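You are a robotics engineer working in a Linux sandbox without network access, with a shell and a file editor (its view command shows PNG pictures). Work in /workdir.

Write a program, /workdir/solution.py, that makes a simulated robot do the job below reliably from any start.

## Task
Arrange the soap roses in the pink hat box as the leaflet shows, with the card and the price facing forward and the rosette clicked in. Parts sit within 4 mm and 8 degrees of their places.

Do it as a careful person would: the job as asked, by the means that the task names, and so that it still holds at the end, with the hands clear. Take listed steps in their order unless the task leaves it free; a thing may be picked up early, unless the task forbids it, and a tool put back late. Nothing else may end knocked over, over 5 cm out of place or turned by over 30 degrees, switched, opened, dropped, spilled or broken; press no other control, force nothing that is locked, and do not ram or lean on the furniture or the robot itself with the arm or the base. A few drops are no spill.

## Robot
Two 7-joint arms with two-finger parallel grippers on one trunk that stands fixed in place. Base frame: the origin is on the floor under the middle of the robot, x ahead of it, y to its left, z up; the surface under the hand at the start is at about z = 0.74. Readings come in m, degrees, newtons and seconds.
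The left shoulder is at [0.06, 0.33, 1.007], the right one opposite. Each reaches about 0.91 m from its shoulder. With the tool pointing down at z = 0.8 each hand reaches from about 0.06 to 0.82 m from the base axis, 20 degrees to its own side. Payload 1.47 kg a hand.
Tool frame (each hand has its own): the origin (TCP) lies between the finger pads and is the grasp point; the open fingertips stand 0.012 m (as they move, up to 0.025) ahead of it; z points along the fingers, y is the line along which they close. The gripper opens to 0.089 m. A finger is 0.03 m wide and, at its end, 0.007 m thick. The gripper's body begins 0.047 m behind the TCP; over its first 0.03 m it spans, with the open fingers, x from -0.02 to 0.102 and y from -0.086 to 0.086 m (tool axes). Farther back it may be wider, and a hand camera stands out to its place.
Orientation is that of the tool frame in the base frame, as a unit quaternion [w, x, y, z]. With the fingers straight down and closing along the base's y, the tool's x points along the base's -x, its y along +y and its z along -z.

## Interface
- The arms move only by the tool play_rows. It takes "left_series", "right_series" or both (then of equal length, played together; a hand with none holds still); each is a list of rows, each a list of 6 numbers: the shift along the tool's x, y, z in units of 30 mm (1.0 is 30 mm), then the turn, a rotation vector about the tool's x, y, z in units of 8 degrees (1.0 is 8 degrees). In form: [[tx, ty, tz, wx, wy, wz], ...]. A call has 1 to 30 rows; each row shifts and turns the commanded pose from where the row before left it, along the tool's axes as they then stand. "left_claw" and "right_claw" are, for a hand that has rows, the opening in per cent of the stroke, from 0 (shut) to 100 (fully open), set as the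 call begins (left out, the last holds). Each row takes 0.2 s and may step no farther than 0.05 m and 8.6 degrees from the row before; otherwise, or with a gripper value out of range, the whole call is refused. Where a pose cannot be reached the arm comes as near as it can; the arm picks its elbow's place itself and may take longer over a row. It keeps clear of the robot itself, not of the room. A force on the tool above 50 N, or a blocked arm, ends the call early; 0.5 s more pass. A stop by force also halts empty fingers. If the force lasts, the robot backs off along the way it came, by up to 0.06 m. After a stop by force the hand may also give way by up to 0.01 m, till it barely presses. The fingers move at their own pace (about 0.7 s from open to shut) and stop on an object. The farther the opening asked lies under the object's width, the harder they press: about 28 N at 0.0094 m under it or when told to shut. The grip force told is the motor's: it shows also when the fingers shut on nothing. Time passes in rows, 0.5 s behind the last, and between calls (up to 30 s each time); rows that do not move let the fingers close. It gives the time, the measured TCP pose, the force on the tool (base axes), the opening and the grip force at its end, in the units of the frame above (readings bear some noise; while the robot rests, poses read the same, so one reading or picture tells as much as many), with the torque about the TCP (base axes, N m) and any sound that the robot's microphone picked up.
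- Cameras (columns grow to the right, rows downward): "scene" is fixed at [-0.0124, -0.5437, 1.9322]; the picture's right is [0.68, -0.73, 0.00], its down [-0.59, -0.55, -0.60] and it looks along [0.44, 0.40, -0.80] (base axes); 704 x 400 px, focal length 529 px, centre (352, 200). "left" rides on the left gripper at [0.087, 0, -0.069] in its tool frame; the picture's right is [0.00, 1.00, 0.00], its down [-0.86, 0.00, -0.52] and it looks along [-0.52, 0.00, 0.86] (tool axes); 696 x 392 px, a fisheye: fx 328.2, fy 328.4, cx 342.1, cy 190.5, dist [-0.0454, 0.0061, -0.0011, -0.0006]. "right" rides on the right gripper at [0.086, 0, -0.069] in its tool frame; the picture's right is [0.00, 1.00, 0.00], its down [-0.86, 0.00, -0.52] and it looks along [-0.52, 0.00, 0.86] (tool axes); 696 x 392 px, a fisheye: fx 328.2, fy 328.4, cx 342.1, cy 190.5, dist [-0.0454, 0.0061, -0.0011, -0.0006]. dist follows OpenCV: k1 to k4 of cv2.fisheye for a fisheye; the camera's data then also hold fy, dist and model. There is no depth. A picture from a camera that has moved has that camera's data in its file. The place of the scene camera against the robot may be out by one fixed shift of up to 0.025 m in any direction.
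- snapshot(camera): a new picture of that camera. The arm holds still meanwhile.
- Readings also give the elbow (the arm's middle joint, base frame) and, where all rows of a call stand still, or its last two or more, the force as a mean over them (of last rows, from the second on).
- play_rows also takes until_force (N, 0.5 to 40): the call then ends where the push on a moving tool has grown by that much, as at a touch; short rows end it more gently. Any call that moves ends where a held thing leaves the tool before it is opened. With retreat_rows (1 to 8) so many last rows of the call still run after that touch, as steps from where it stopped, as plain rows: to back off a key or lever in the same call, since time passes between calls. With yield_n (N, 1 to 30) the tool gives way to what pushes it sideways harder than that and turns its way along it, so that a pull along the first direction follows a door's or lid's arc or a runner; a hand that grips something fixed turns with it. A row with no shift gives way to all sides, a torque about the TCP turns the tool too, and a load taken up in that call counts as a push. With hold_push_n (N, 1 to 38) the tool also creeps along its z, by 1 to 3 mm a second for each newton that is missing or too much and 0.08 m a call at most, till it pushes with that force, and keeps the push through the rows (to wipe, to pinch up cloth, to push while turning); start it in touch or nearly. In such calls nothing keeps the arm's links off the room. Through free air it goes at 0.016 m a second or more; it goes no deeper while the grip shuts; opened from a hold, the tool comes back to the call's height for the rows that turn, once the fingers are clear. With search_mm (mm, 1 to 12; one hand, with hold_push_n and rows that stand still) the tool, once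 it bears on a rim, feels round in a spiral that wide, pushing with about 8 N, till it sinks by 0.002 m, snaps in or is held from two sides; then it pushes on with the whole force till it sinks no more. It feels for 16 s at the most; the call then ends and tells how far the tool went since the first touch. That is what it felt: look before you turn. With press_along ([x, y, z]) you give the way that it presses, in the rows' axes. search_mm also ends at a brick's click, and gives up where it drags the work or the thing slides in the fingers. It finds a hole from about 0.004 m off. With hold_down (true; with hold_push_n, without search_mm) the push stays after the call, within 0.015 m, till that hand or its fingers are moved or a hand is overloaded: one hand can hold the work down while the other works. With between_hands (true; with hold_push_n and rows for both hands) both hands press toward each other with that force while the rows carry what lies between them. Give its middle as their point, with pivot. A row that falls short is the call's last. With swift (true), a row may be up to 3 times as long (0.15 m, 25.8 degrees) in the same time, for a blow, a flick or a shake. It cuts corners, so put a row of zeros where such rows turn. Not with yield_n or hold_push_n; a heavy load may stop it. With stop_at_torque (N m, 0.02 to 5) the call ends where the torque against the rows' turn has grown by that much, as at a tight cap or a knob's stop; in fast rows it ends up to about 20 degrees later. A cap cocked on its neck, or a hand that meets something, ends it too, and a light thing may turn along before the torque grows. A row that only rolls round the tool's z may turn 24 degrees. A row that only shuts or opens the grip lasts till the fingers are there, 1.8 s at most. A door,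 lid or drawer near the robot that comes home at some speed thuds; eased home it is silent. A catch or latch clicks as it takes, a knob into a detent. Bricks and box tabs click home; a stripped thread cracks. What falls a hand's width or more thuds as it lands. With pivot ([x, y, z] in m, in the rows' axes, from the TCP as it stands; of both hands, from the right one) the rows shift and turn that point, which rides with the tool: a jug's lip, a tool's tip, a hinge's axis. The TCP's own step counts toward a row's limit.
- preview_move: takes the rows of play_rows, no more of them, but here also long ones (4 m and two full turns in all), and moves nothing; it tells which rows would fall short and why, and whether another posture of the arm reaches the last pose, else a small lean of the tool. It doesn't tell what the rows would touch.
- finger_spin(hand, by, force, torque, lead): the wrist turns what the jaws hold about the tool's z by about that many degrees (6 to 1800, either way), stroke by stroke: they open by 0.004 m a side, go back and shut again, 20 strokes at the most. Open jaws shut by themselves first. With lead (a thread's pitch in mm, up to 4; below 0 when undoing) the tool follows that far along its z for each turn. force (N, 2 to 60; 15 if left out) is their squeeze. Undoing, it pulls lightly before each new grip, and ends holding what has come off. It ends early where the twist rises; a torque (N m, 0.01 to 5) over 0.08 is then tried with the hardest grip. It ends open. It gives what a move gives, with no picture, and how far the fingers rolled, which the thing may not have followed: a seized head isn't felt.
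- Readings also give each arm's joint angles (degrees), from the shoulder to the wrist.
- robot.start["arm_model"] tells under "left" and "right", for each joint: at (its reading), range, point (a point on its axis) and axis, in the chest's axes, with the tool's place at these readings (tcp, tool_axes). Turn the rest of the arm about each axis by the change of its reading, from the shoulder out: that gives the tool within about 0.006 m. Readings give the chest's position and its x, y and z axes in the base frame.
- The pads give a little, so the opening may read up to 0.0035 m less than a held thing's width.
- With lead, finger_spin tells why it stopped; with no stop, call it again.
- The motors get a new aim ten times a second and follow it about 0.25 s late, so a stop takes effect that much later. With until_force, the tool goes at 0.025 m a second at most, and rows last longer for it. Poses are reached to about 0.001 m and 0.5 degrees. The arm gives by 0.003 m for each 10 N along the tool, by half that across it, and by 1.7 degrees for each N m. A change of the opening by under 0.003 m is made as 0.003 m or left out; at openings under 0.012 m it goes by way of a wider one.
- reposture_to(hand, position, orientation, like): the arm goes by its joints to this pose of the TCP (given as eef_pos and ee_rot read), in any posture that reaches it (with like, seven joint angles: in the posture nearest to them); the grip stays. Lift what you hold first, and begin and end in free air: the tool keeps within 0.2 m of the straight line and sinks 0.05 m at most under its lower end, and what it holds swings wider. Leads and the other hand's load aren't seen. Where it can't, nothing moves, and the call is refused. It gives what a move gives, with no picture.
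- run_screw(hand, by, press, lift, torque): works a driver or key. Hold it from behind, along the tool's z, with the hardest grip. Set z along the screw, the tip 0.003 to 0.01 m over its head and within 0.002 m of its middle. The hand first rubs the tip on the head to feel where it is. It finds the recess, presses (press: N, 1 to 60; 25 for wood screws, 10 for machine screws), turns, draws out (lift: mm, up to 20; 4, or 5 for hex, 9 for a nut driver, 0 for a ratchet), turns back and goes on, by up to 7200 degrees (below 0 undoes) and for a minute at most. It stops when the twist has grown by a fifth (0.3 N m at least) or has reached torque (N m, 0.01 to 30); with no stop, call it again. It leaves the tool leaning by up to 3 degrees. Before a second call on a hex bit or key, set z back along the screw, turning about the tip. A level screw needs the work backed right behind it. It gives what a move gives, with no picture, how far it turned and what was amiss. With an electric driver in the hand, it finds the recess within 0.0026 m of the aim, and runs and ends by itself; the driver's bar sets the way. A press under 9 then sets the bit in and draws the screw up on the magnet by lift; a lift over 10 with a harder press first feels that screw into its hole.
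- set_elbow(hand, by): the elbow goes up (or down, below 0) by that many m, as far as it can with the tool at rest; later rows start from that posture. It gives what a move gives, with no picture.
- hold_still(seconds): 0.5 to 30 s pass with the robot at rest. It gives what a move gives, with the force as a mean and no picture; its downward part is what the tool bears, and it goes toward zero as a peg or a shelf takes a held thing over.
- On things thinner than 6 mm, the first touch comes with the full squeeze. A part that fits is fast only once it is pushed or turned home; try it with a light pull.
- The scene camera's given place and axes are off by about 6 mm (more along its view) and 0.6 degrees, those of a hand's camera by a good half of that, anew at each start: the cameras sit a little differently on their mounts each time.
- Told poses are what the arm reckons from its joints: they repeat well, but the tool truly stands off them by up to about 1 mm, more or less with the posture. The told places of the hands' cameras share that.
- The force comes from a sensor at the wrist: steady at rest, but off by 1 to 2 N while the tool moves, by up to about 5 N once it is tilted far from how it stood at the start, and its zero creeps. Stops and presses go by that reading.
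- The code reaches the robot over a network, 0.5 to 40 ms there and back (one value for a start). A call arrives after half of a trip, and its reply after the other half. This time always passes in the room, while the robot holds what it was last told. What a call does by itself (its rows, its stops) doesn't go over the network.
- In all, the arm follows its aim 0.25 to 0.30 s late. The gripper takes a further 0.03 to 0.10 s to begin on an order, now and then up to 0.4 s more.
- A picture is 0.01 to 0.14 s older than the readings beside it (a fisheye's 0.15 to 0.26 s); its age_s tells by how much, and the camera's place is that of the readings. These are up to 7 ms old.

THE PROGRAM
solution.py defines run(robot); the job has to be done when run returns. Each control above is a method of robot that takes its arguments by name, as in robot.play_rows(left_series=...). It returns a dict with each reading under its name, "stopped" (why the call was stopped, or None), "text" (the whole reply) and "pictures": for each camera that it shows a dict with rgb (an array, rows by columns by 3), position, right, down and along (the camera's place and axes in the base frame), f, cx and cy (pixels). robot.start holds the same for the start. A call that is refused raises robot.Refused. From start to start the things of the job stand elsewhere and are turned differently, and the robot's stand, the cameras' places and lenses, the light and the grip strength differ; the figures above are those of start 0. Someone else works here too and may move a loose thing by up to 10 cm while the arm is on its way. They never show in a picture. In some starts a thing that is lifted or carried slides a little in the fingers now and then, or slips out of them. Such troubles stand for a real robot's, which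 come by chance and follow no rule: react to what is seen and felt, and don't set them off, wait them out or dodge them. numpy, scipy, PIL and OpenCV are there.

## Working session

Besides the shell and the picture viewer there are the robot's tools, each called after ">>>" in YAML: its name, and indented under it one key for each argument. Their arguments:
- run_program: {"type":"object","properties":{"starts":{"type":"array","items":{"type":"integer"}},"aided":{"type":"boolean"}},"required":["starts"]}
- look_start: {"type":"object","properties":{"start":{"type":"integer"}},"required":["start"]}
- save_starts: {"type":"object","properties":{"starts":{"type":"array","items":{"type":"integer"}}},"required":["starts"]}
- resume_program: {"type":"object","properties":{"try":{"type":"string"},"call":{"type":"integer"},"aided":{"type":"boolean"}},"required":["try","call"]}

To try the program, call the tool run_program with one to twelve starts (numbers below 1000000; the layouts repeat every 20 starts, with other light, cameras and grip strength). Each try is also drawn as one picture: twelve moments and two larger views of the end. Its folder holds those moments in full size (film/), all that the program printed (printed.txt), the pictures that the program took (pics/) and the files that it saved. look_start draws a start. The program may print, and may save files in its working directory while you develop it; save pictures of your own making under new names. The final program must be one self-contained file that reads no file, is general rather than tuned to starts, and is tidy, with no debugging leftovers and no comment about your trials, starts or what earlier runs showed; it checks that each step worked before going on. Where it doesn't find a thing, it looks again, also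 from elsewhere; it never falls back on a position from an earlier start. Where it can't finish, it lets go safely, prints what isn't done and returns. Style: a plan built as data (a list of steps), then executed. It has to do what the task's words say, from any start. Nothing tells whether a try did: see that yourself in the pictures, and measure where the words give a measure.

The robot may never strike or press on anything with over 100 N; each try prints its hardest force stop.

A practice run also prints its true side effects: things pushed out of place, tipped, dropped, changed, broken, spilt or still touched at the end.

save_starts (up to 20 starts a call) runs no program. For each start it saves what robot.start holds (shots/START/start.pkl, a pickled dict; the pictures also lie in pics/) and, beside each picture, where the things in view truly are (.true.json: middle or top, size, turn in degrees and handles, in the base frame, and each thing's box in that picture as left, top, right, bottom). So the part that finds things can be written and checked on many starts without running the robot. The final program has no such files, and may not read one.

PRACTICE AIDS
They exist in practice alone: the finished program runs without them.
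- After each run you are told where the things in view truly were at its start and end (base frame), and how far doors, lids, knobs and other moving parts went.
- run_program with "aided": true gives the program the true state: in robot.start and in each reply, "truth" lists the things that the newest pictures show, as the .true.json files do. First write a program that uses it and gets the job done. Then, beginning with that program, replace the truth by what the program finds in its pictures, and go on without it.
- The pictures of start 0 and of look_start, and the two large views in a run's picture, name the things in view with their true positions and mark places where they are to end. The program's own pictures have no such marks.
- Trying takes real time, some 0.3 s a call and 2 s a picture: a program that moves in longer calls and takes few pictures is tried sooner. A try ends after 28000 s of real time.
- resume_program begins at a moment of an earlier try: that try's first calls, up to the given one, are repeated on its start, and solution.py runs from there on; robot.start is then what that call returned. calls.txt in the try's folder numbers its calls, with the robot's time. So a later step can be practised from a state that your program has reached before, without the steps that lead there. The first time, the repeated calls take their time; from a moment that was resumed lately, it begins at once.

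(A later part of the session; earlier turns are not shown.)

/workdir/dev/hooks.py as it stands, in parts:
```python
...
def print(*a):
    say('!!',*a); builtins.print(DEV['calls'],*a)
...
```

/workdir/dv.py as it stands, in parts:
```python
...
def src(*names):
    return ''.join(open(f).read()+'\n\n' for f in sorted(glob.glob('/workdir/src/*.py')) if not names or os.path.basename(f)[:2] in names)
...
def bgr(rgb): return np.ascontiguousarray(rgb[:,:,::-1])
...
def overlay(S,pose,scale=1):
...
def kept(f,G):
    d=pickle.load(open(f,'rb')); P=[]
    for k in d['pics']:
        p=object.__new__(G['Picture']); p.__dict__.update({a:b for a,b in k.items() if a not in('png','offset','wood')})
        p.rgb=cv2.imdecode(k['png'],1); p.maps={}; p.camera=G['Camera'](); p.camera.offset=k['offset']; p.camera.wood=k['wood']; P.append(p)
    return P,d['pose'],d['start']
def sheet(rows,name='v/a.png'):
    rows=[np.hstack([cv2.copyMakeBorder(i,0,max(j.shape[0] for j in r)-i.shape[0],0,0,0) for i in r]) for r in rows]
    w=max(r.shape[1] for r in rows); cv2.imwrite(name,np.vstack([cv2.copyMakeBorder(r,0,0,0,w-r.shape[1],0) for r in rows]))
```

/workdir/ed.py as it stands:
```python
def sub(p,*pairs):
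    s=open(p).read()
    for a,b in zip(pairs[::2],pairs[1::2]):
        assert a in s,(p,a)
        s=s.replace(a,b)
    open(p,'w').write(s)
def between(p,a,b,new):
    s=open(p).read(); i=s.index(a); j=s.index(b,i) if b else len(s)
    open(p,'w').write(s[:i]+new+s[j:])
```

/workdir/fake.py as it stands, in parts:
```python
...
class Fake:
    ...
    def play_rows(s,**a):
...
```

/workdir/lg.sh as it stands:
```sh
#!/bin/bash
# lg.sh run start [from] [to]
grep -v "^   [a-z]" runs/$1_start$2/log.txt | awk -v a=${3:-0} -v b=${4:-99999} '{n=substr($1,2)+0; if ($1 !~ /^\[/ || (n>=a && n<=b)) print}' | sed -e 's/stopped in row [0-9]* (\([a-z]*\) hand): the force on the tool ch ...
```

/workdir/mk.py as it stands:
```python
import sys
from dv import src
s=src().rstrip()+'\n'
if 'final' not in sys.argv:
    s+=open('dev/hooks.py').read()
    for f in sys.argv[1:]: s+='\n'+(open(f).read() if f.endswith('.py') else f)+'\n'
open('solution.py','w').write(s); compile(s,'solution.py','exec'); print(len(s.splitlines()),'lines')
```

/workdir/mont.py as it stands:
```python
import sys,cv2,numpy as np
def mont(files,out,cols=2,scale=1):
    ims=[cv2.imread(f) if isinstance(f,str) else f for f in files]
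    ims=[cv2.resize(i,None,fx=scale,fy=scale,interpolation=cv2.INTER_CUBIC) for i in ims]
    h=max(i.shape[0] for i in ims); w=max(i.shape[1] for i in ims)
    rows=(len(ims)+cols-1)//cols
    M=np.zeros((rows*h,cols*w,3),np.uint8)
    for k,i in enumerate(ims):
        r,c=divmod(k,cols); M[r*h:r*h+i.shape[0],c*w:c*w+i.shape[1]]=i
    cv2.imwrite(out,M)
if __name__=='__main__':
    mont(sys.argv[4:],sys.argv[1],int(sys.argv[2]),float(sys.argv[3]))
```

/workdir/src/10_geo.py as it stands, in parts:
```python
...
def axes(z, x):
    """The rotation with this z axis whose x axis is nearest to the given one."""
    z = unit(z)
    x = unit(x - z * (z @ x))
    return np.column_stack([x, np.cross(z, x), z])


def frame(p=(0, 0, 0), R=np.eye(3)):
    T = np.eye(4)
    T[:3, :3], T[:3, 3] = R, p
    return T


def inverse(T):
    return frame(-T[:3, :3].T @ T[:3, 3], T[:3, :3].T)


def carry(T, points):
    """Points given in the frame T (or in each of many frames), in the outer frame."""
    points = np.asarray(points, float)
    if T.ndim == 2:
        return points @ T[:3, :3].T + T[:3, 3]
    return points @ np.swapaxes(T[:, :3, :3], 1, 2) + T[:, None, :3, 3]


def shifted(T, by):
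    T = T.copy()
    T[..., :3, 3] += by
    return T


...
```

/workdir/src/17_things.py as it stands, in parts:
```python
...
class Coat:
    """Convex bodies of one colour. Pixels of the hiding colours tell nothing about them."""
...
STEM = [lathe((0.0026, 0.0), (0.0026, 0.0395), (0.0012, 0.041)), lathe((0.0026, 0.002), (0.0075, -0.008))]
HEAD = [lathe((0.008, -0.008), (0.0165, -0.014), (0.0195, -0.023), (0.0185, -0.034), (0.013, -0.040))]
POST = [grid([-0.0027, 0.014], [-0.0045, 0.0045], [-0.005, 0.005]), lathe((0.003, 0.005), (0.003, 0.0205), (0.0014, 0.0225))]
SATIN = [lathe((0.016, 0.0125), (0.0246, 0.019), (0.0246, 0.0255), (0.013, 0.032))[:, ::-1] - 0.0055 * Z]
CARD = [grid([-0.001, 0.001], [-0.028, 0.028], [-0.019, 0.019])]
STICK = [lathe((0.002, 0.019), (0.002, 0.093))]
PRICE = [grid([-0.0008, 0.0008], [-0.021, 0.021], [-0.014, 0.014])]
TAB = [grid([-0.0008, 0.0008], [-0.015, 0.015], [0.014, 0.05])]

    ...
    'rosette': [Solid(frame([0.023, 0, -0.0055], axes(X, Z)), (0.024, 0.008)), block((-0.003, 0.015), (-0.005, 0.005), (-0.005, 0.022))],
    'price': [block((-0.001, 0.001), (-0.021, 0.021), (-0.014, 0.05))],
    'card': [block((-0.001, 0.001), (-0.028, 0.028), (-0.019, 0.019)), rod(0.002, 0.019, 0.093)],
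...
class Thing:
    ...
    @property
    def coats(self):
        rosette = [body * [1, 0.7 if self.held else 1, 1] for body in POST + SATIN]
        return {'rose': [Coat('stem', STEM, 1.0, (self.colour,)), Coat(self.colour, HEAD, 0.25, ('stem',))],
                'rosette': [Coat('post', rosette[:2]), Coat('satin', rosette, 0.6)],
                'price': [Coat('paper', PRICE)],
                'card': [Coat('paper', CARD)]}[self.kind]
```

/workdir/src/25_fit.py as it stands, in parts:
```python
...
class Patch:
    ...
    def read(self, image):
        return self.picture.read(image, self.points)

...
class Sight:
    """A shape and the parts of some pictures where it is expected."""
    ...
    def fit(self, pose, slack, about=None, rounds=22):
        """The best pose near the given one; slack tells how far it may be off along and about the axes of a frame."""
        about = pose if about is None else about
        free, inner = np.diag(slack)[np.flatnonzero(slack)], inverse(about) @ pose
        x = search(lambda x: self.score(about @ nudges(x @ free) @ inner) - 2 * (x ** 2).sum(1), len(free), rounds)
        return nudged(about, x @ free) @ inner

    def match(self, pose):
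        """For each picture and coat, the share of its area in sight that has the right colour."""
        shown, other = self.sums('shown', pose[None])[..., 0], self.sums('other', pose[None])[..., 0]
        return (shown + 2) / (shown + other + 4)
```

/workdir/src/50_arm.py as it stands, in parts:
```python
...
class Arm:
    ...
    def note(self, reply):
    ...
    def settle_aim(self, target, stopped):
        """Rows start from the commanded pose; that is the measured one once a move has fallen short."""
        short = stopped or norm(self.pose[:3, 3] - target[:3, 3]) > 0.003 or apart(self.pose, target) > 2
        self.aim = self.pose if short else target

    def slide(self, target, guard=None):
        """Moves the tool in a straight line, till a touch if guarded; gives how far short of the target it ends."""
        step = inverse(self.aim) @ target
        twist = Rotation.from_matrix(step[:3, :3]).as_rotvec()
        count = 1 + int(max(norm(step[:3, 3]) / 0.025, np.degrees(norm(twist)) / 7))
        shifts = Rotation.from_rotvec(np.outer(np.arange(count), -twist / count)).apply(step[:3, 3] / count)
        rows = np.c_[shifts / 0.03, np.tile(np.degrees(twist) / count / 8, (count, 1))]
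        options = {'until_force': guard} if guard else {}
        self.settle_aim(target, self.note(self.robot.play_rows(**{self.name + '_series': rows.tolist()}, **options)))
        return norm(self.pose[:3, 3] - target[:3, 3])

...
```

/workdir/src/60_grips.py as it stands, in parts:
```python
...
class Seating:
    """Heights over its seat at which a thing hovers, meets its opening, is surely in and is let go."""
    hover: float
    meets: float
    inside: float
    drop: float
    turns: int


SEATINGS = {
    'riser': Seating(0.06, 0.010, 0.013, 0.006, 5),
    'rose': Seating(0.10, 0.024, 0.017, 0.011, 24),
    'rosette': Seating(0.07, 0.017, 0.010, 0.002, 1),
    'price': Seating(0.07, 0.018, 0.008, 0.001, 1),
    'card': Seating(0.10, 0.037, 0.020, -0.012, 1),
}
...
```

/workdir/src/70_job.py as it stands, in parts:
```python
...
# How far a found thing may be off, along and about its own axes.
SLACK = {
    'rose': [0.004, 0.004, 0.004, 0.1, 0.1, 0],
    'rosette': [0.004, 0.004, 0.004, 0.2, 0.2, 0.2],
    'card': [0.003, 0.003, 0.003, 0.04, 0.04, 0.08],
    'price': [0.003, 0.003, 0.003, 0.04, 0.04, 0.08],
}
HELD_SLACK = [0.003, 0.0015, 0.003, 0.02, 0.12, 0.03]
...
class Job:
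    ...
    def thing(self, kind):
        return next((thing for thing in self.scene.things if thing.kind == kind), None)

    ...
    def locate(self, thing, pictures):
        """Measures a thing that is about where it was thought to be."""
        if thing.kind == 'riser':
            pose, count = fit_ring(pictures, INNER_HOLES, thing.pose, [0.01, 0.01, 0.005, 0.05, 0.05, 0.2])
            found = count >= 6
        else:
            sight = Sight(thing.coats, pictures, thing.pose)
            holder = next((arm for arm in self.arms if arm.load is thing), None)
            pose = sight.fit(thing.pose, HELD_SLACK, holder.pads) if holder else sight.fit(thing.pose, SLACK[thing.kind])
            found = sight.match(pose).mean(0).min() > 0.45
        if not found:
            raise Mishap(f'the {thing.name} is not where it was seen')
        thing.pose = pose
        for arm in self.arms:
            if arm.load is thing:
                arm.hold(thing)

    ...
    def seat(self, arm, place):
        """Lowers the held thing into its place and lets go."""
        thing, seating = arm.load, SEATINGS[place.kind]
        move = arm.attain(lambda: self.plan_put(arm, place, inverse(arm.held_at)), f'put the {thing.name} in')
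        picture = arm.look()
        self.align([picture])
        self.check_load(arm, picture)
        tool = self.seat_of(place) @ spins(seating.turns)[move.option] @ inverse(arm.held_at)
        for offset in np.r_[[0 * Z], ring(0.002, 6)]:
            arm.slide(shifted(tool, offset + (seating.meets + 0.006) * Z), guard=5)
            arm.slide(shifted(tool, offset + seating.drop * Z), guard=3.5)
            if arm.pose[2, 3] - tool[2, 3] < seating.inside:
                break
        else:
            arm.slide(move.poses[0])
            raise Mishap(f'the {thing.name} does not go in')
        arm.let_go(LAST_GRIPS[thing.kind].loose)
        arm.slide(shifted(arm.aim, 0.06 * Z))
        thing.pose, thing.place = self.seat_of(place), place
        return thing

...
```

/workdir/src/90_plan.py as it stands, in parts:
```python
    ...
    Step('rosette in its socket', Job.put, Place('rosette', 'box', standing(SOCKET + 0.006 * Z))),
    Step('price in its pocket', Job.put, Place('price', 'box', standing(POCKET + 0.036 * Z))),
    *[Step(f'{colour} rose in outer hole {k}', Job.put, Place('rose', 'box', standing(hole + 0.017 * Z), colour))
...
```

View /workdir/v/a.png

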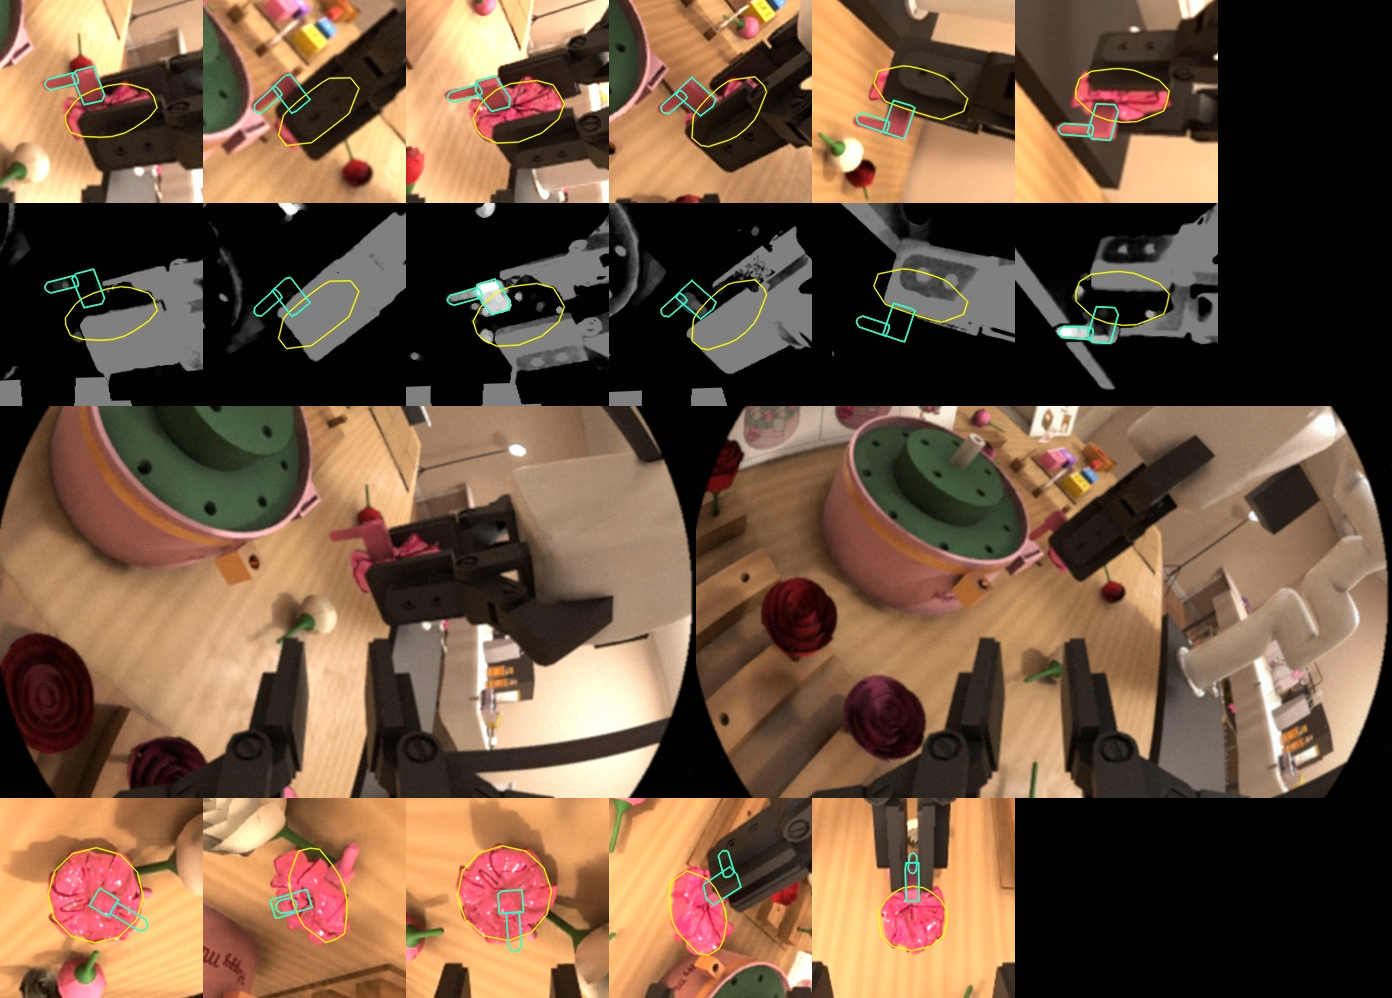

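```bash
cd /workdir && python - <<'E'
from ed import *
sub('src/17_things.py',"[Coat('post', rosette[:2]), Coat('satin', rosette, 0.6)]","[Coat('satin' if self.held else 'post', rosette[:2]), Coat('satin', rosette, 0.6)]")
E
cat > t1.py <<'E'
from dv import *
exec(src())
rows=[]
for f in ['41/fit_0146_3','43/fit_0150_3','46/fit_0168_3','41/fit_0130_2','43/fit_0132_2','46/fit_0152_2']:
    P,pose,start=kept('runs/017_start'+f+'.pkl',globals())
    t=Thing('rosette',start,held=True); S=Sight(t.coats,P,start)
    r=S.fit(start,HELD_SLACK,start@frame([.025,0,-.0055]) if f[-1]=='3' else start@frame(R=axes(X,Z)))
    d=inverse(start)@r; print((d[:3,3]*1000).round(1),np.degrees(Rotation.from_matrix(d[:3,:3]).as_rotvec()).round(1),S.match(r).T.round(2).tolist())
    rows.append(overlay(S,r,1)[::2]+overlay(S,r,1)[1:2])
sheet([rows[0]+rows[1],rows[2]+rows[3],rows[4]+rows[5]])
E
python t1.py
```

```text
[ 0.2 -2.8  0.3] [ 0.5 -0.7  0.4] [[0.87, 0.62], [0.83, 0.64]]
[ 2.6 -0.2  0.8] [ 1.2  0.9 -1.9] [[0.77, 0.68], [0.84, 0.65]]
[-2.2 -0.2  0.6] [ 1.  -0.6  2.2] [[0.86, 0.97], [0.64, 0.92]]
[2.3 0.9 1.1] [-1.1  5.1 -0.8] [[0.73, 0.89], [0.9, 0.9]]
[ 0.8  0.4 -4.1] [-0.5 -0.8  0.7] [[0.92, 0.85], [0.96, 0.88]]
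[2.2 1.1 2.6] [0.  3.9 0.5] [[0.74, 0.92], [0.92, 0.91]]
```

View /workdir/v/a.png

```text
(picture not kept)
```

```bash
cd /workdir && python mk.py "DEV['keep']=1"
```

```text
1683 lines
```

>>> run_program:
  starts: [41,43]
  aided: true

```text
start 41: the program ran to its end; ended at 331 s after 247 calls; force stops 0; side effects: none; picture: runs/018_start41/film.png
truly, at the start (base frame, m): pink hat box middle [0.604, 0.021, 0.781], turned -100.0 degrees; green foam riser middle [0.58, -0.187, 0.777], turned -90.0 degrees; pink soap rose middle [0.667, -0.217, 0.761], turned 167.0 degrees; cream soap rose middle [0.404, 0.026, 0.759], turned -28.0 degrees; pink soap rose middle [0.699, 0.274, 0.789], turned -90.0 degrees; cream soap rose middle [0.361, 0.423, 0.759], turned -52.0 degrees; pink soap rose middle [0.5, 0.208, 0.789], turned -90.0 degrees; cream soap rose middle [0.632, 0.274, 0.789], turned -90.0 degrees; pink soap rose middle [0.364, 0.163, 0.759], turned -161.0 degrees; cream soap rose middle [0.371, 0.269, 0.759], turned 3.0 degrees; pink soap rose middle [0.759, -0.348, 0.759], turned 135.0 degrees; cream soap rose middle [0.792, 0.409, 0.759], turned -24.0 degrees; red soap rose middle [0.49, 0.471, 0.759], turned 124.0 degrees; red soap rose middle [0.565, 0.341, 0.789], turned -90.0 degrees; red soap rose middle [0.566, 0.208, 0.789], turned -90.0 degrees; red soap rose middle [0.701, 0.208, 0.789], turned -90.0 degrees
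truly, at the end (base frame, m): pink hat box middle [0.601, 0.024, 0.781], turned -98.0 degrees; green foam riser middle [0.608, 0.023, 0.839], turned -98.0 degrees; pink soap rose middle [0.666, -0.217, 0.761], turned 166.0 degrees; cream soap rose middle [0.404, 0.026, 0.759], turned -28.0 degrees; pink soap rose middle [0.699, 0.274, 0.789], turned -90.0 degrees; cream soap rose middle [0.361, 0.423, 0.759], turned -52.0 degrees; pink soap rose middle [0.5, 0.208, 0.789], turned -90.0 degrees; cream soap rose middle [0.632, 0.274, 0.789], turned -90.0 degrees; pink soap rose middle [0.364, 0.163, 0.759], turned -161.0 degrees; cream soap rose middle [0.371, 0.269, 0.759], turned 3.0 degrees; pink soap rose middle [0.759, -0.348, 0.759], turned 135.0 degrees; cream soap rose middle [0.792, 0.409, 0.759], turned -24.0 degrees; red soap rose middle [0.49, 0.471, 0.759], turned 124.0 degrees; red soap rose middle [0.565, 0.341, 0.789], turned -90.0 degrees; red soap rose middle [0.566, 0.208, 0.789], turned -90.0 degrees; red soap rose middle [0.701, 0.208, 0.789], turned -90.0 degrees
200 cream rose in outer hole 5: the cream rose is not where it was seen
247 cream rose in outer hole 5: the cream rose is not where it was seen
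247 not done: cream rose in outer hole 5
247 end: sim 331 s, real 447 s, of it robot 423 s

start 43: the program ran to its end; ended at 329 s after 247 calls; force stops 0; side effects: none; picture: runs/018_start43/film.png
truly, at the start (base frame, m): pink hat box middle [0.63, 0.039, 0.781], turned -79.0 degrees; green foam riser middle [0.568, -0.173, 0.777], turned -90.0 degrees; pink soap rose middle [0.553, -0.37, 0.759], turned -38.0 degrees; cream soap rose middle [0.499, 0.275, 0.789], turned -90.0 degrees; pink soap rose middle [0.699, 0.274, 0.789], turned -90.0 degrees; cream soap rose middle [0.374, 0.376, 0.759], turned 117.0 degrees; pink soap rose middle [0.379, 0.15, 0.759], turned -86.0 degrees; cream soap rose middle [0.791, 0.387, 0.759], turned 81.0 degrees; pink soap rose middle [0.639, 0.466, 0.759], turned 102.0 degrees; cream soap rose middle [0.632, 0.207, 0.789], turned -90.0 degrees; pink soap rose middle [0.443, -0.389, 0.759], turned -54.0 degrees; cream soap rose middle [0.633, 0.342, 0.789], turned -90.0 degrees; red soap rose middle [0.566, 0.275, 0.789], turned -90.0 degrees; red soap rose middle [0.508, 0.422, 0.759], turned 81.0 degrees; red soap rose middle [0.415, 0.015, 0.759], turned 55.0 degrees; red soap rose middle [0.701, 0.208, 0.789], turned -90.0 degrees
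truly, at the end (base frame, m): pink hat box middle [0.626, 0.04, 0.781], turned -77.0 degrees; green foam riser middle [0.633, 0.041, 0.839], turned -77.0 degrees; pink soap rose middle [0.553, -0.37, 0.759], turned -38.0 degrees; cream soap rose middle [0.499, 0.275, 0.789], turned -90.0 degrees; pink soap rose middle [0.699, 0.274, 0.789], turned -90.0 degrees; cream soap rose middle [0.374, 0.376, 0.759], turned 117.0 degrees; pink soap rose middle [0.379, 0.15, 0.759], turned -86.0 degrees; cream soap rose middle [0.791, 0.387, 0.759], turned 81.0 degrees; pink soap rose middle [0.639, 0.466, 0.759], turned 102.0 degrees; cream soap rose middle [0.632, 0.207, 0.789], turned -90.0 degrees; pink soap rose middle [0.443, -0.389, 0.759], turned -54.0 degrees; cream soap rose middle [0.633, 0.342, 0.789], turned -90.0 degrees; red soap rose middle [0.566, 0.275, 0.789], turned -90.0 degrees; red soap rose middle [0.508, 0.422, 0.759], turned 81.0 degrees; red soap rose middle [0.415, 0.015, 0.759], turned 55.0 degrees; red soap rose middle [0.701, 0.208, 0.789], turned -90.0 degrees
200 cream rose in outer hole 5: the cream rose is not where it was seen
247 cream rose in outer hole 5: the cream rose is not where it was seen
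247 not done: cream rose in outer hole 5
247 end: sim 329 s, real 435 s, of it robot 411 s
```

```bash
cd /workdir && ./lg.sh 018 41 139 205; ./lg.sh 018 43 145 205; python - <<'E'
from dv import *
r=lambda f:cv2.imread(sorted(glob.glob('runs/018_start'+f))[0])
sheet([[r('41/fit_0200*.jpg'),r('43/fit_0200*.jpg')],[cv2.imread(f) for f in sorted(glob.glob('runs/018_start41/fit_01[6-9]*.jpg'))]])
E
```

```text
[145 199s 267r] align 14 [-0.7346 -1.2507 1.549 ] -0.34
[145 199s 267r] fit fit_0145_3.jpg satin at [0.5141 0.0751 0.8928] moved [-0.3 -2.1 -0.7] [ 0.5 -2.5 -0.2] match [[0.87, 0.66], [0.88, 0.66]] true-est green foam riser [ 96.9 -56.1 -53.8]
[146 201s 271r] slide right 5 to [0.4885 0.0831 0.869 ] short 0.7 ang 0.2
[147 203s 273r] stop: play_rows touch None [0.2, -0.3, -0.8] [-0.2, -0.4, 0.2]
[147 203s 273r] slide right 3.5 to [0.4885 0.0831 0.848 ] short 8.9 ang 0.2
[148 204s 275r] slide right 5 to [0.4905 0.0831 0.869 ] short 0.7 ang 0.3
[149 205s 277r] stop: play_rows touch None [0.2, -0.2, -0.8] [-0.1, -0.3, 0.6]
[149 205s 277r] slide right 3.5 to [0.4905 0.0831 0.848 ] short 11.2 ang 0.3
[150 206s 278r] slide right 5 to [0.4895 0.0849 0.869 ] short 0.7 ang 0.1
[151 207s 280r] stop: play_rows touch None [0.3, -0.2, -0.8] [0.0, -0.1, 0.4]
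[151 207s 280r] slide right 3.5 to [0.4895 0.0849 0.848 ] short 10.5 ang 0.1
[152 208s 282r] slide right 5 to [0.4875 0.0849 0.869 ] short 0.4 ang 0.1
[153 210s 284r] stop: play_rows touch None [0.3, -0.2, -0.8] [0.0, 0.1, 0.4]
[153 210s 284r] slide right 3.5 to [0.4875 0.0849 0.848 ] short 5.9 ang 0.3
[158 217s 291r] stop: play_rows touch None [0.2, 0.0, -0.6] [0.0, 0.2, 0.4]
[158 217s 291r] slide right 8 to [0.5146 0.0766 0.8412] short 19.3 ang 0.4
[159 218s 294r] stop: play_rows None snap [0.3, -0.2, -0.6] [0.5, -1.8, 12.6]
[159 218s 294r] slide right 14 to [0.5146 0.0766 0.8412] short 10.9 ang 0.9
[160 220s 297r] slide right None to [0.5146 0.0766 0.8932] short 10.7 ang 0.5
[160 220s 297r] PLAN price [0.1 0.0467] (([ 0.5725, -0.2975, 0.805 ]), 'up', 'right', 'right', 0.016, (0.8))
[170 231s 312r] fit fit_0170_4.jpg paper at [ 0.5724 -0.2937 0.8048] moved [0.1 3.8 0.2] [ 0. -1.2 -0.2] match [[0.59, 0.79, 0.89]] true-est pink soap rose [ 94.6 76.7 -43.8]
[172 235s 315r] slide right 4 to [ 0.5719 -0.2937 0.828 ] short 0.8 ang 0.1
[173 236s 316r] claw right 0.0 0.0015
[177 240s 324r] align 11 [-3.7567 3.1618 0.0674] 2.08
[188 258s 352r] align 15 [ 0.0461 -1.5325 0.1779] -0.63
[188 258s 352r] fit fit_0188_5.jpg paper at [ 0.5018 -0.0111 0.9109] moved [ 0.8 -1.6 12.4] [-2.6 2.3 -1.7] match [[0.94, 0.96]] true-est green foam riser [106.2 34.1 -71.9]
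[189 260s 355r] slide right 5 to [ 0.4996 -0.0067 0.9146] short 1.0 ang 0.3
[190 261s 358r] slide right 3.5 to [ 0.4996 -0.0067 0.8916] short 1.1 ang 0.4
[192 264s 362r] PLAN rose cream [-0.0775 0. ] (([0.63 , 0.272, 0.789]), 'up', 'left', 'left', 0.056, (0.7))
[200 276s 373r] fit fit_0200_6.jpg cream at [0.6251 0.2653 0.7961] moved [-4.9 6.7 -7.1] [-15. -14.1 -0. ] match [[0.13, 0.5], [0.82, 1.0]] true-est cream soap rose [ 6.9 8.7 -7.1]
[200 276s 373r] !! cream rose in outer hole 5: the cream rose is not where it was seen
[150 204s 271r] align 16 [-1.2627 -1.06 -0.3797] 0.31
[150 204s 271r] fit fit_0150_3.jpg satin at [0.5232 0.0588 0.8896] moved [ 2.9 -0.8 3.2] [ 2.1 2.5 -1.1] match [[0.74, 0.7], [0.86, 0.65]] true-est green foam riser [113.8 -18.8 -50.6]
[151 206s 275r] slide right 5 to [0.5008 0.0532 0.8682] short 0.7 ang 0.2
[152 208s 277r] stop: play_rows touch None [0.0, -0.3, -0.2] [0.2, 0.3, -0.4]
[152 208s 277r] slide right 3.5 to [0.5008 0.0532 0.8472] short 7.5 ang 0.3
[157 214s 285r] stop: play_rows touch snap [0.0, -0.2, 0.3] [0.9, -0.1, 1.0]
[157 214s 285r] slide right 8 to [0.5255 0.0586 0.839 ] short 12.3 ang 0.3
[158 215s 287r] PLAN price [0.1 0.0467] (([ 0.56 , -0.28 , 0.805]), 'up', 'right', 'right', 0.016, (0.9))
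[168 228s 302r] fit fit_0168_4.jpg paper at [ 0.5601 -0.2791 0.8045] moved [-0.1 0.9 0.5] [ 0.4 -3.3 0.3] match [[0.68, 0.96, 0.9]] true-est pink soap rose [ -7.1 -90.9 -45.5]
[170 231s 304r] slide right 4 to [ 0.5587 -0.2789 0.8277] short 0.8 ang 0.4
[171 232s 306r] claw right 0.0 0.0015
[175 236s 313r] align 11 [-3.9889 0.2586 1.7533] 1.42
[188 254s 342r] align 15 [-1.1533 -1.3718 0.4414] 0.37
[188 254s 342r] fit fit_0188_5.jpg paper at [ 0.5429 -0.0273 0.9099] moved [ 2.6 -0.3 12. ] [ 1.3 2.5 -1.2] match [[0.94, 0.95]] true-est green foam riser [ 89.1 68.3 -70.9]
[189 256s 346r] slide right 5 to [ 0.5433 -0.0297 0.9132] short 1.1 ang 0.3
[190 258s 348r] slide right 3.5 to [ 0.5433 -0.0297 0.8902] short 0.4 ang 0.3
[192 260s 351r] PLAN rose cream [-0.0775 0. ] (([0.63 , 0.2 , 0.789]), 'up', 'left', 'left', 0.056, (0.7))
[200 271s 361r] fit fit_0200_6.jpg cream at [0.6302 0.208 0.7933] moved [ 0.2 -8. -4.3] [11.1 -0. 0. ] match [[0.14, 0.5], [0.94, 0.99]] true-est cream soap rose [ 1.8 -1. -4.3]
[200 271s 361r] !! cream rose in outer hole 5: the cream rose is not where it was seen
```

View /workdir/v/a.png

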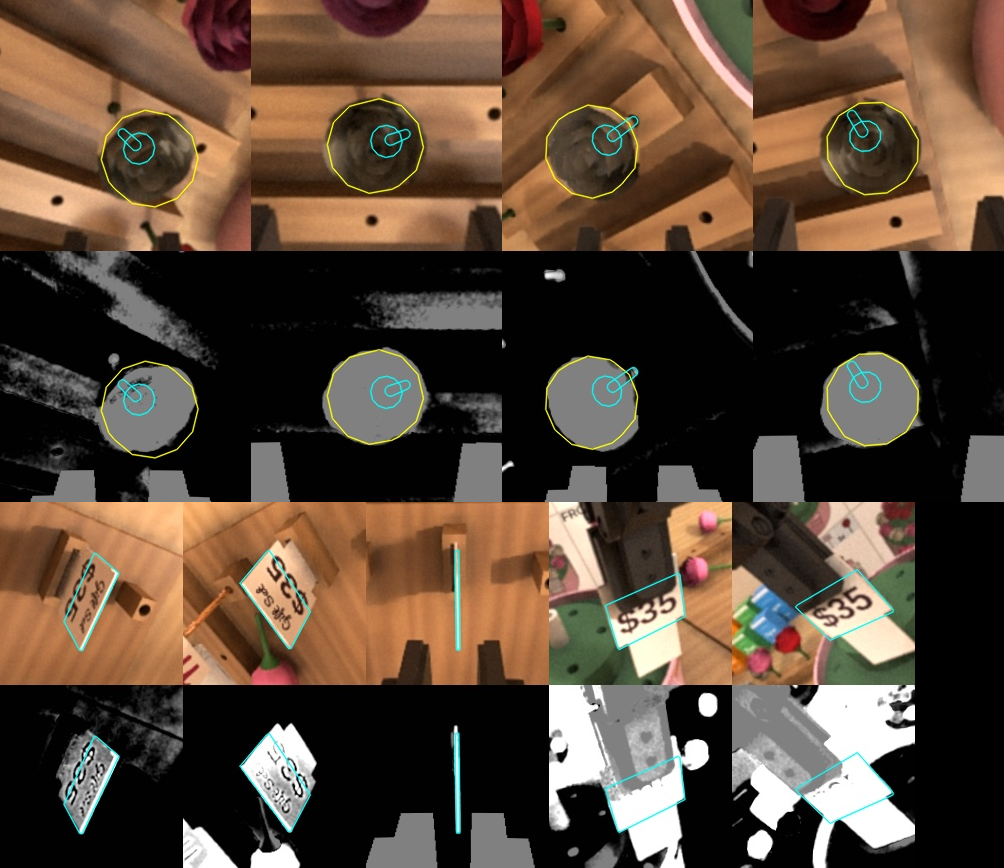

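```bash
cd /workdir && cat > t1.py <<'E'
from dv import *
exec(src())
F=['41/fit_0170_4','43/fit_0168_4','41/fit_0188_5','43/fit_0188_5']
D=[kept('runs/018_start'+f+'.pkl',globals()) for f in F]
rows=[]
for (P,pose,start),f in zip(D,F):
    T=pose if f[-1]=='4' else start; r=[]
    for p in P[:2]:
        pts=carry(T,np.stack(np.broadcast_arrays(0.,np.arange(-.035,.035,.0002)[None],np.arange(-.025,.065,.0002)[:,None]),-1))
        im=bgr(p.read(p.rgb,pts))
        for z in np.arange(-.02,.061,.01): cv2.line(im,(0,int((z+.025)/.0002)),(350 if abs(z)<1e-6 else 30,int((z+.025)/.0002)),(255,255,0),1)
        for y in np.arange(-.03,.031,.01): cv2.line(im,(int((y+.035)/.0002),430),(int((y+.035)/.0002),450),(255,255,0),1)
        r.append(im)
    rows.append(r)
sheet([rows[0]+rows[1],rows[2]+rows[3]])
E
python t1.py
```

```text
(no output)
```

View /workdir/v/a.png

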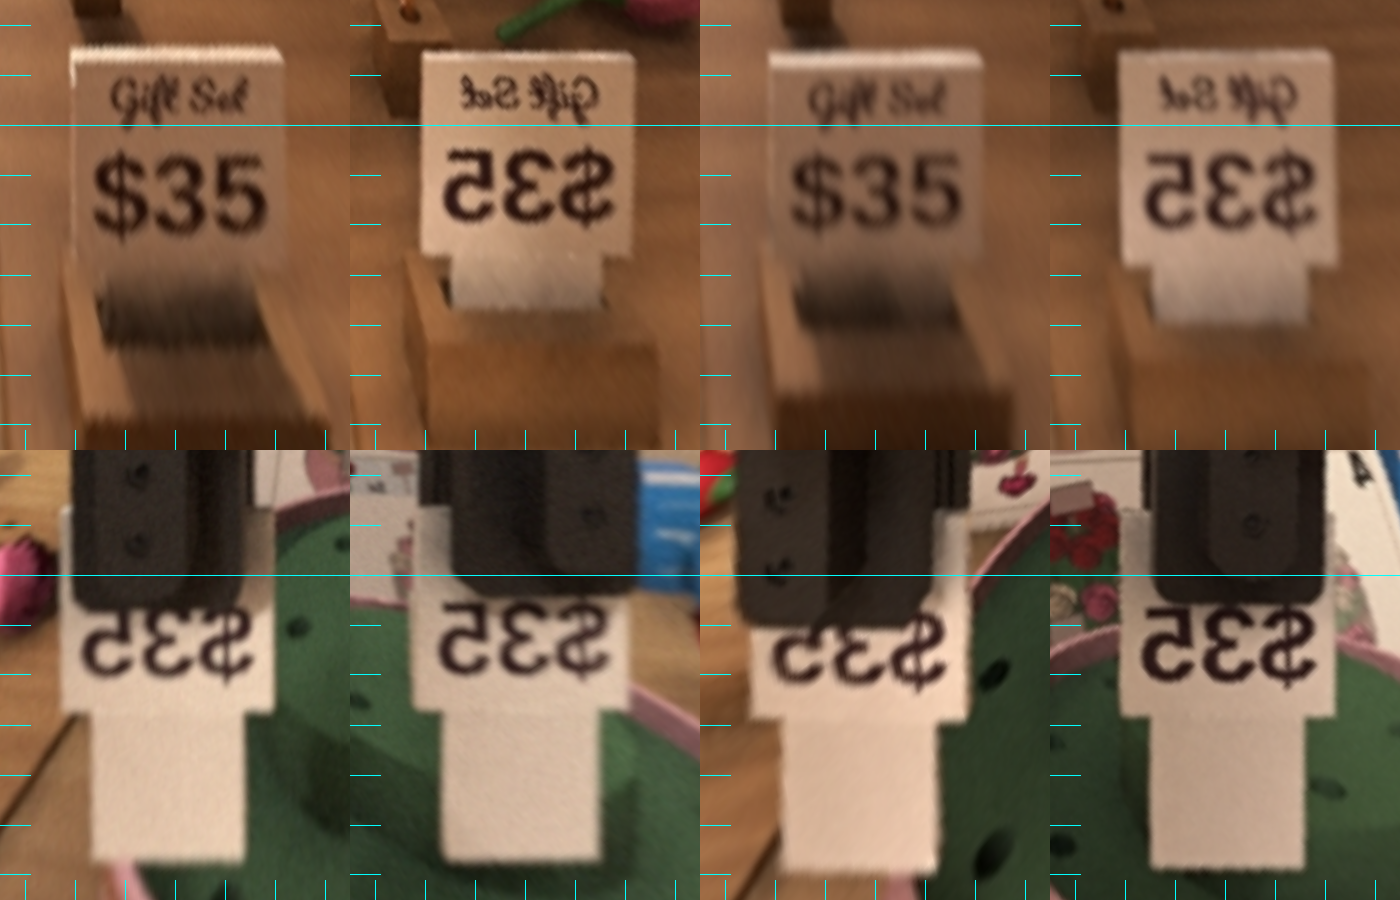

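```bash
cd /workdir && python - <<'E'
from ed import *
sub('src/17_things.py',"[-0.021, 0.021], [-0.014, 0.014])]","[-0.021, 0.021], [-0.014, 0.028])]","[-0.015, 0.015], [0.014, 0.05])]","[-0.015, 0.015], [0.028, 0.058])]",
"(-0.021, 0.021), (-0.014, 0.05))","(-0.021, 0.021), (-0.014, 0.058))")
between('src/17_things.py',"    def coats(self):",None,'''    def coats(self):
        if self.kind == 'rose' and self.upright and not self.held:
            return [Coat(self.colour, HEAD)]
        if self.kind == 'rose':
            return [Coat('stem', STEM, 1.0, (self.colour,)), Coat(self.colour, HEAD, 0.25, ('stem',))]
        if self.kind == 'rosette':
            bodies = [body * [1, 0.7 if self.held else 1, 1] for body in POST + SATIN]
            return [Coat('satin' if self.held else 'post', bodies[:2]), Coat('satin', bodies, 0.6)]
        return [Coat('paper', CARD if self.kind == 'card' else PRICE + TAB * self.held)]
''')
sub('src/70_job.py',"""            pose = sight.fit(thing.pose, HELD_SLACK, holder.pads) if holder else sight.fit(thing.pose, SLACK[thing.kind])
""","""            slack = HELD_SLACK if holder else STANDING_SLACK[thing.kind] if thing.upright else LYING_SLACK[thing.kind]
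            pose = sight.fit(thing.pose, slack, holder.pads if holder else None)
""",
"arm.slide(shifted(tool, offset + seating.drop * Z), guard=3.5)","arm.slide(shifted(tool, offset + seating.drop * Z), guard=seating.push)")
between('src/70_job.py',"SLACK = {","HELD_SLACK",'''LYING_SLACK = {'rose': [0.004, 0.004, 0.004, 0.1, 0.1, 0], 'rosette': [0.004, 0.004, 0.004, 0.2, 0.2, 0.2]}
STANDING_SLACK = {'rose': [0.004, 0.004, 0.001, 0.02, 0.02, 0], 'rosette': LYING_SLACK['rosette'],
                  'card': [0.003, 0.003, 0.001, 0.03, 0.03, 0.08], 'price': [0.003, 0.003, 0.001, 0.03, 0.03, 0.08]}
''')
sub('src/60_grips.py',"    drop: float\n","    drop: float\n    push: float\n",
"Seating(0.06, 0.010, 0.013, 0.006, 5)","Seating(0.06, 0.010, 0.013, 0.006, 3.5, 5)",
"Seating(0.10, 0.024, 0.017, 0.011, 24)","Seating(0.10, 0.024, 0.017, 0.011, 3.5, 24)",
"Seating(0.07, 0.017, 0.010, 0.002, 1)","Seating(0.07, 0.017, 0.010, 0.002, 7, 1)",
"Seating(0.07, 0.018, 0.008, 0.001, 1)","Seating(0.07, 0.023, 0.010, -0.002, 3.5, 1)",
"Seating(0.10, 0.037, 0.020, -0.012, 1)","Seating(0.10, 0.037, 0.020, -0.012, 3.5, 1)")
sub('src/90_plan.py',"POCKET + 0.036 * Z","POCKET + 0.035 * Z")
sub('src/50_arm.py',"""        self.settle_aim(target, self.note(self.robot.play_rows(**{self.name + '_series': rows.tolist()}, **options)))
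""","""        stopped = self.note(self.robot.play_rows(**{self.name + '_series': rows.tolist()}, **options))
        if guard and not stopped:
            self.aim = target
        else:
            self.settle_aim(target, stopped)
""")
E
cat > t1.py <<'E'
from dv import *
exec(src())
rows=[]
for f in ['41/fit_0170_4','43/fit_0168_4','41/fit_0188_5','43/fit_0188_5','41/fit_0200_6','43/fit_0200_6']:
    P,pose,start=kept('runs/018_start'+f+'.pkl',globals())
    t=Thing('rose',start,'cream') if f[-1]=='6' else Thing('price',start,held=f[-1]=='5'); S=Sight(t.coats,P,start)
    r=S.fit(start,HELD_SLACK,start@frame(-.007*Z,axes(Z,Y))) if t.held else S.fit(start,STANDING_SLACK[t.kind])
    d=inverse(start)@r; print(r[:3,3],(d[:3,3]*1000).round(1),np.degrees(Rotation.from_matrix(d[:3,:3]).as_rotvec()).round(1),S.match(r).T.round(2).tolist())
    rows.append(overlay(S,r,1)[::2]+overlay(S,r,1)[1:2])
sheet([rows[0]+rows[1],rows[2]+rows[3],rows[4]+rows[5]])
E
python t1.py;  python mk.py "DEV['keep']=1"
```

```text
[ 0.5724 -0.2938  0.805 ] [ 0.1  3.7 -0. ] [ 0.2 -1.2 -0.5] [[0.57, 0.79, 0.87]]
[ 0.5599 -0.2793  0.8046] [0.1 0.7 0.4] [-0.2 -0.6 -0.6] [[0.65, 0.94, 0.92]]
[ 0.5034 -0.0117  0.9259] [-1.  -2.  -2.5] [-1.1  2.1 -1.3] [[0.92, 0.96]]
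[ 0.5433 -0.0274  0.9251] [ 2.3 -0.4 -3.2] [-0.   0.6 -1.2] [[0.94, 0.95]]
[0.6305 0.271  0.7914] [ 0.5  1.  -2.4] [-0.5 -0.3 -0. ] [[0.86, 0.99]]
[0.63   0.2041 0.7918] [ 0.  -4.1 -2.8] [ 0.3  0.  -0. ] [[0.96, 1.0]]
1689 lines
```

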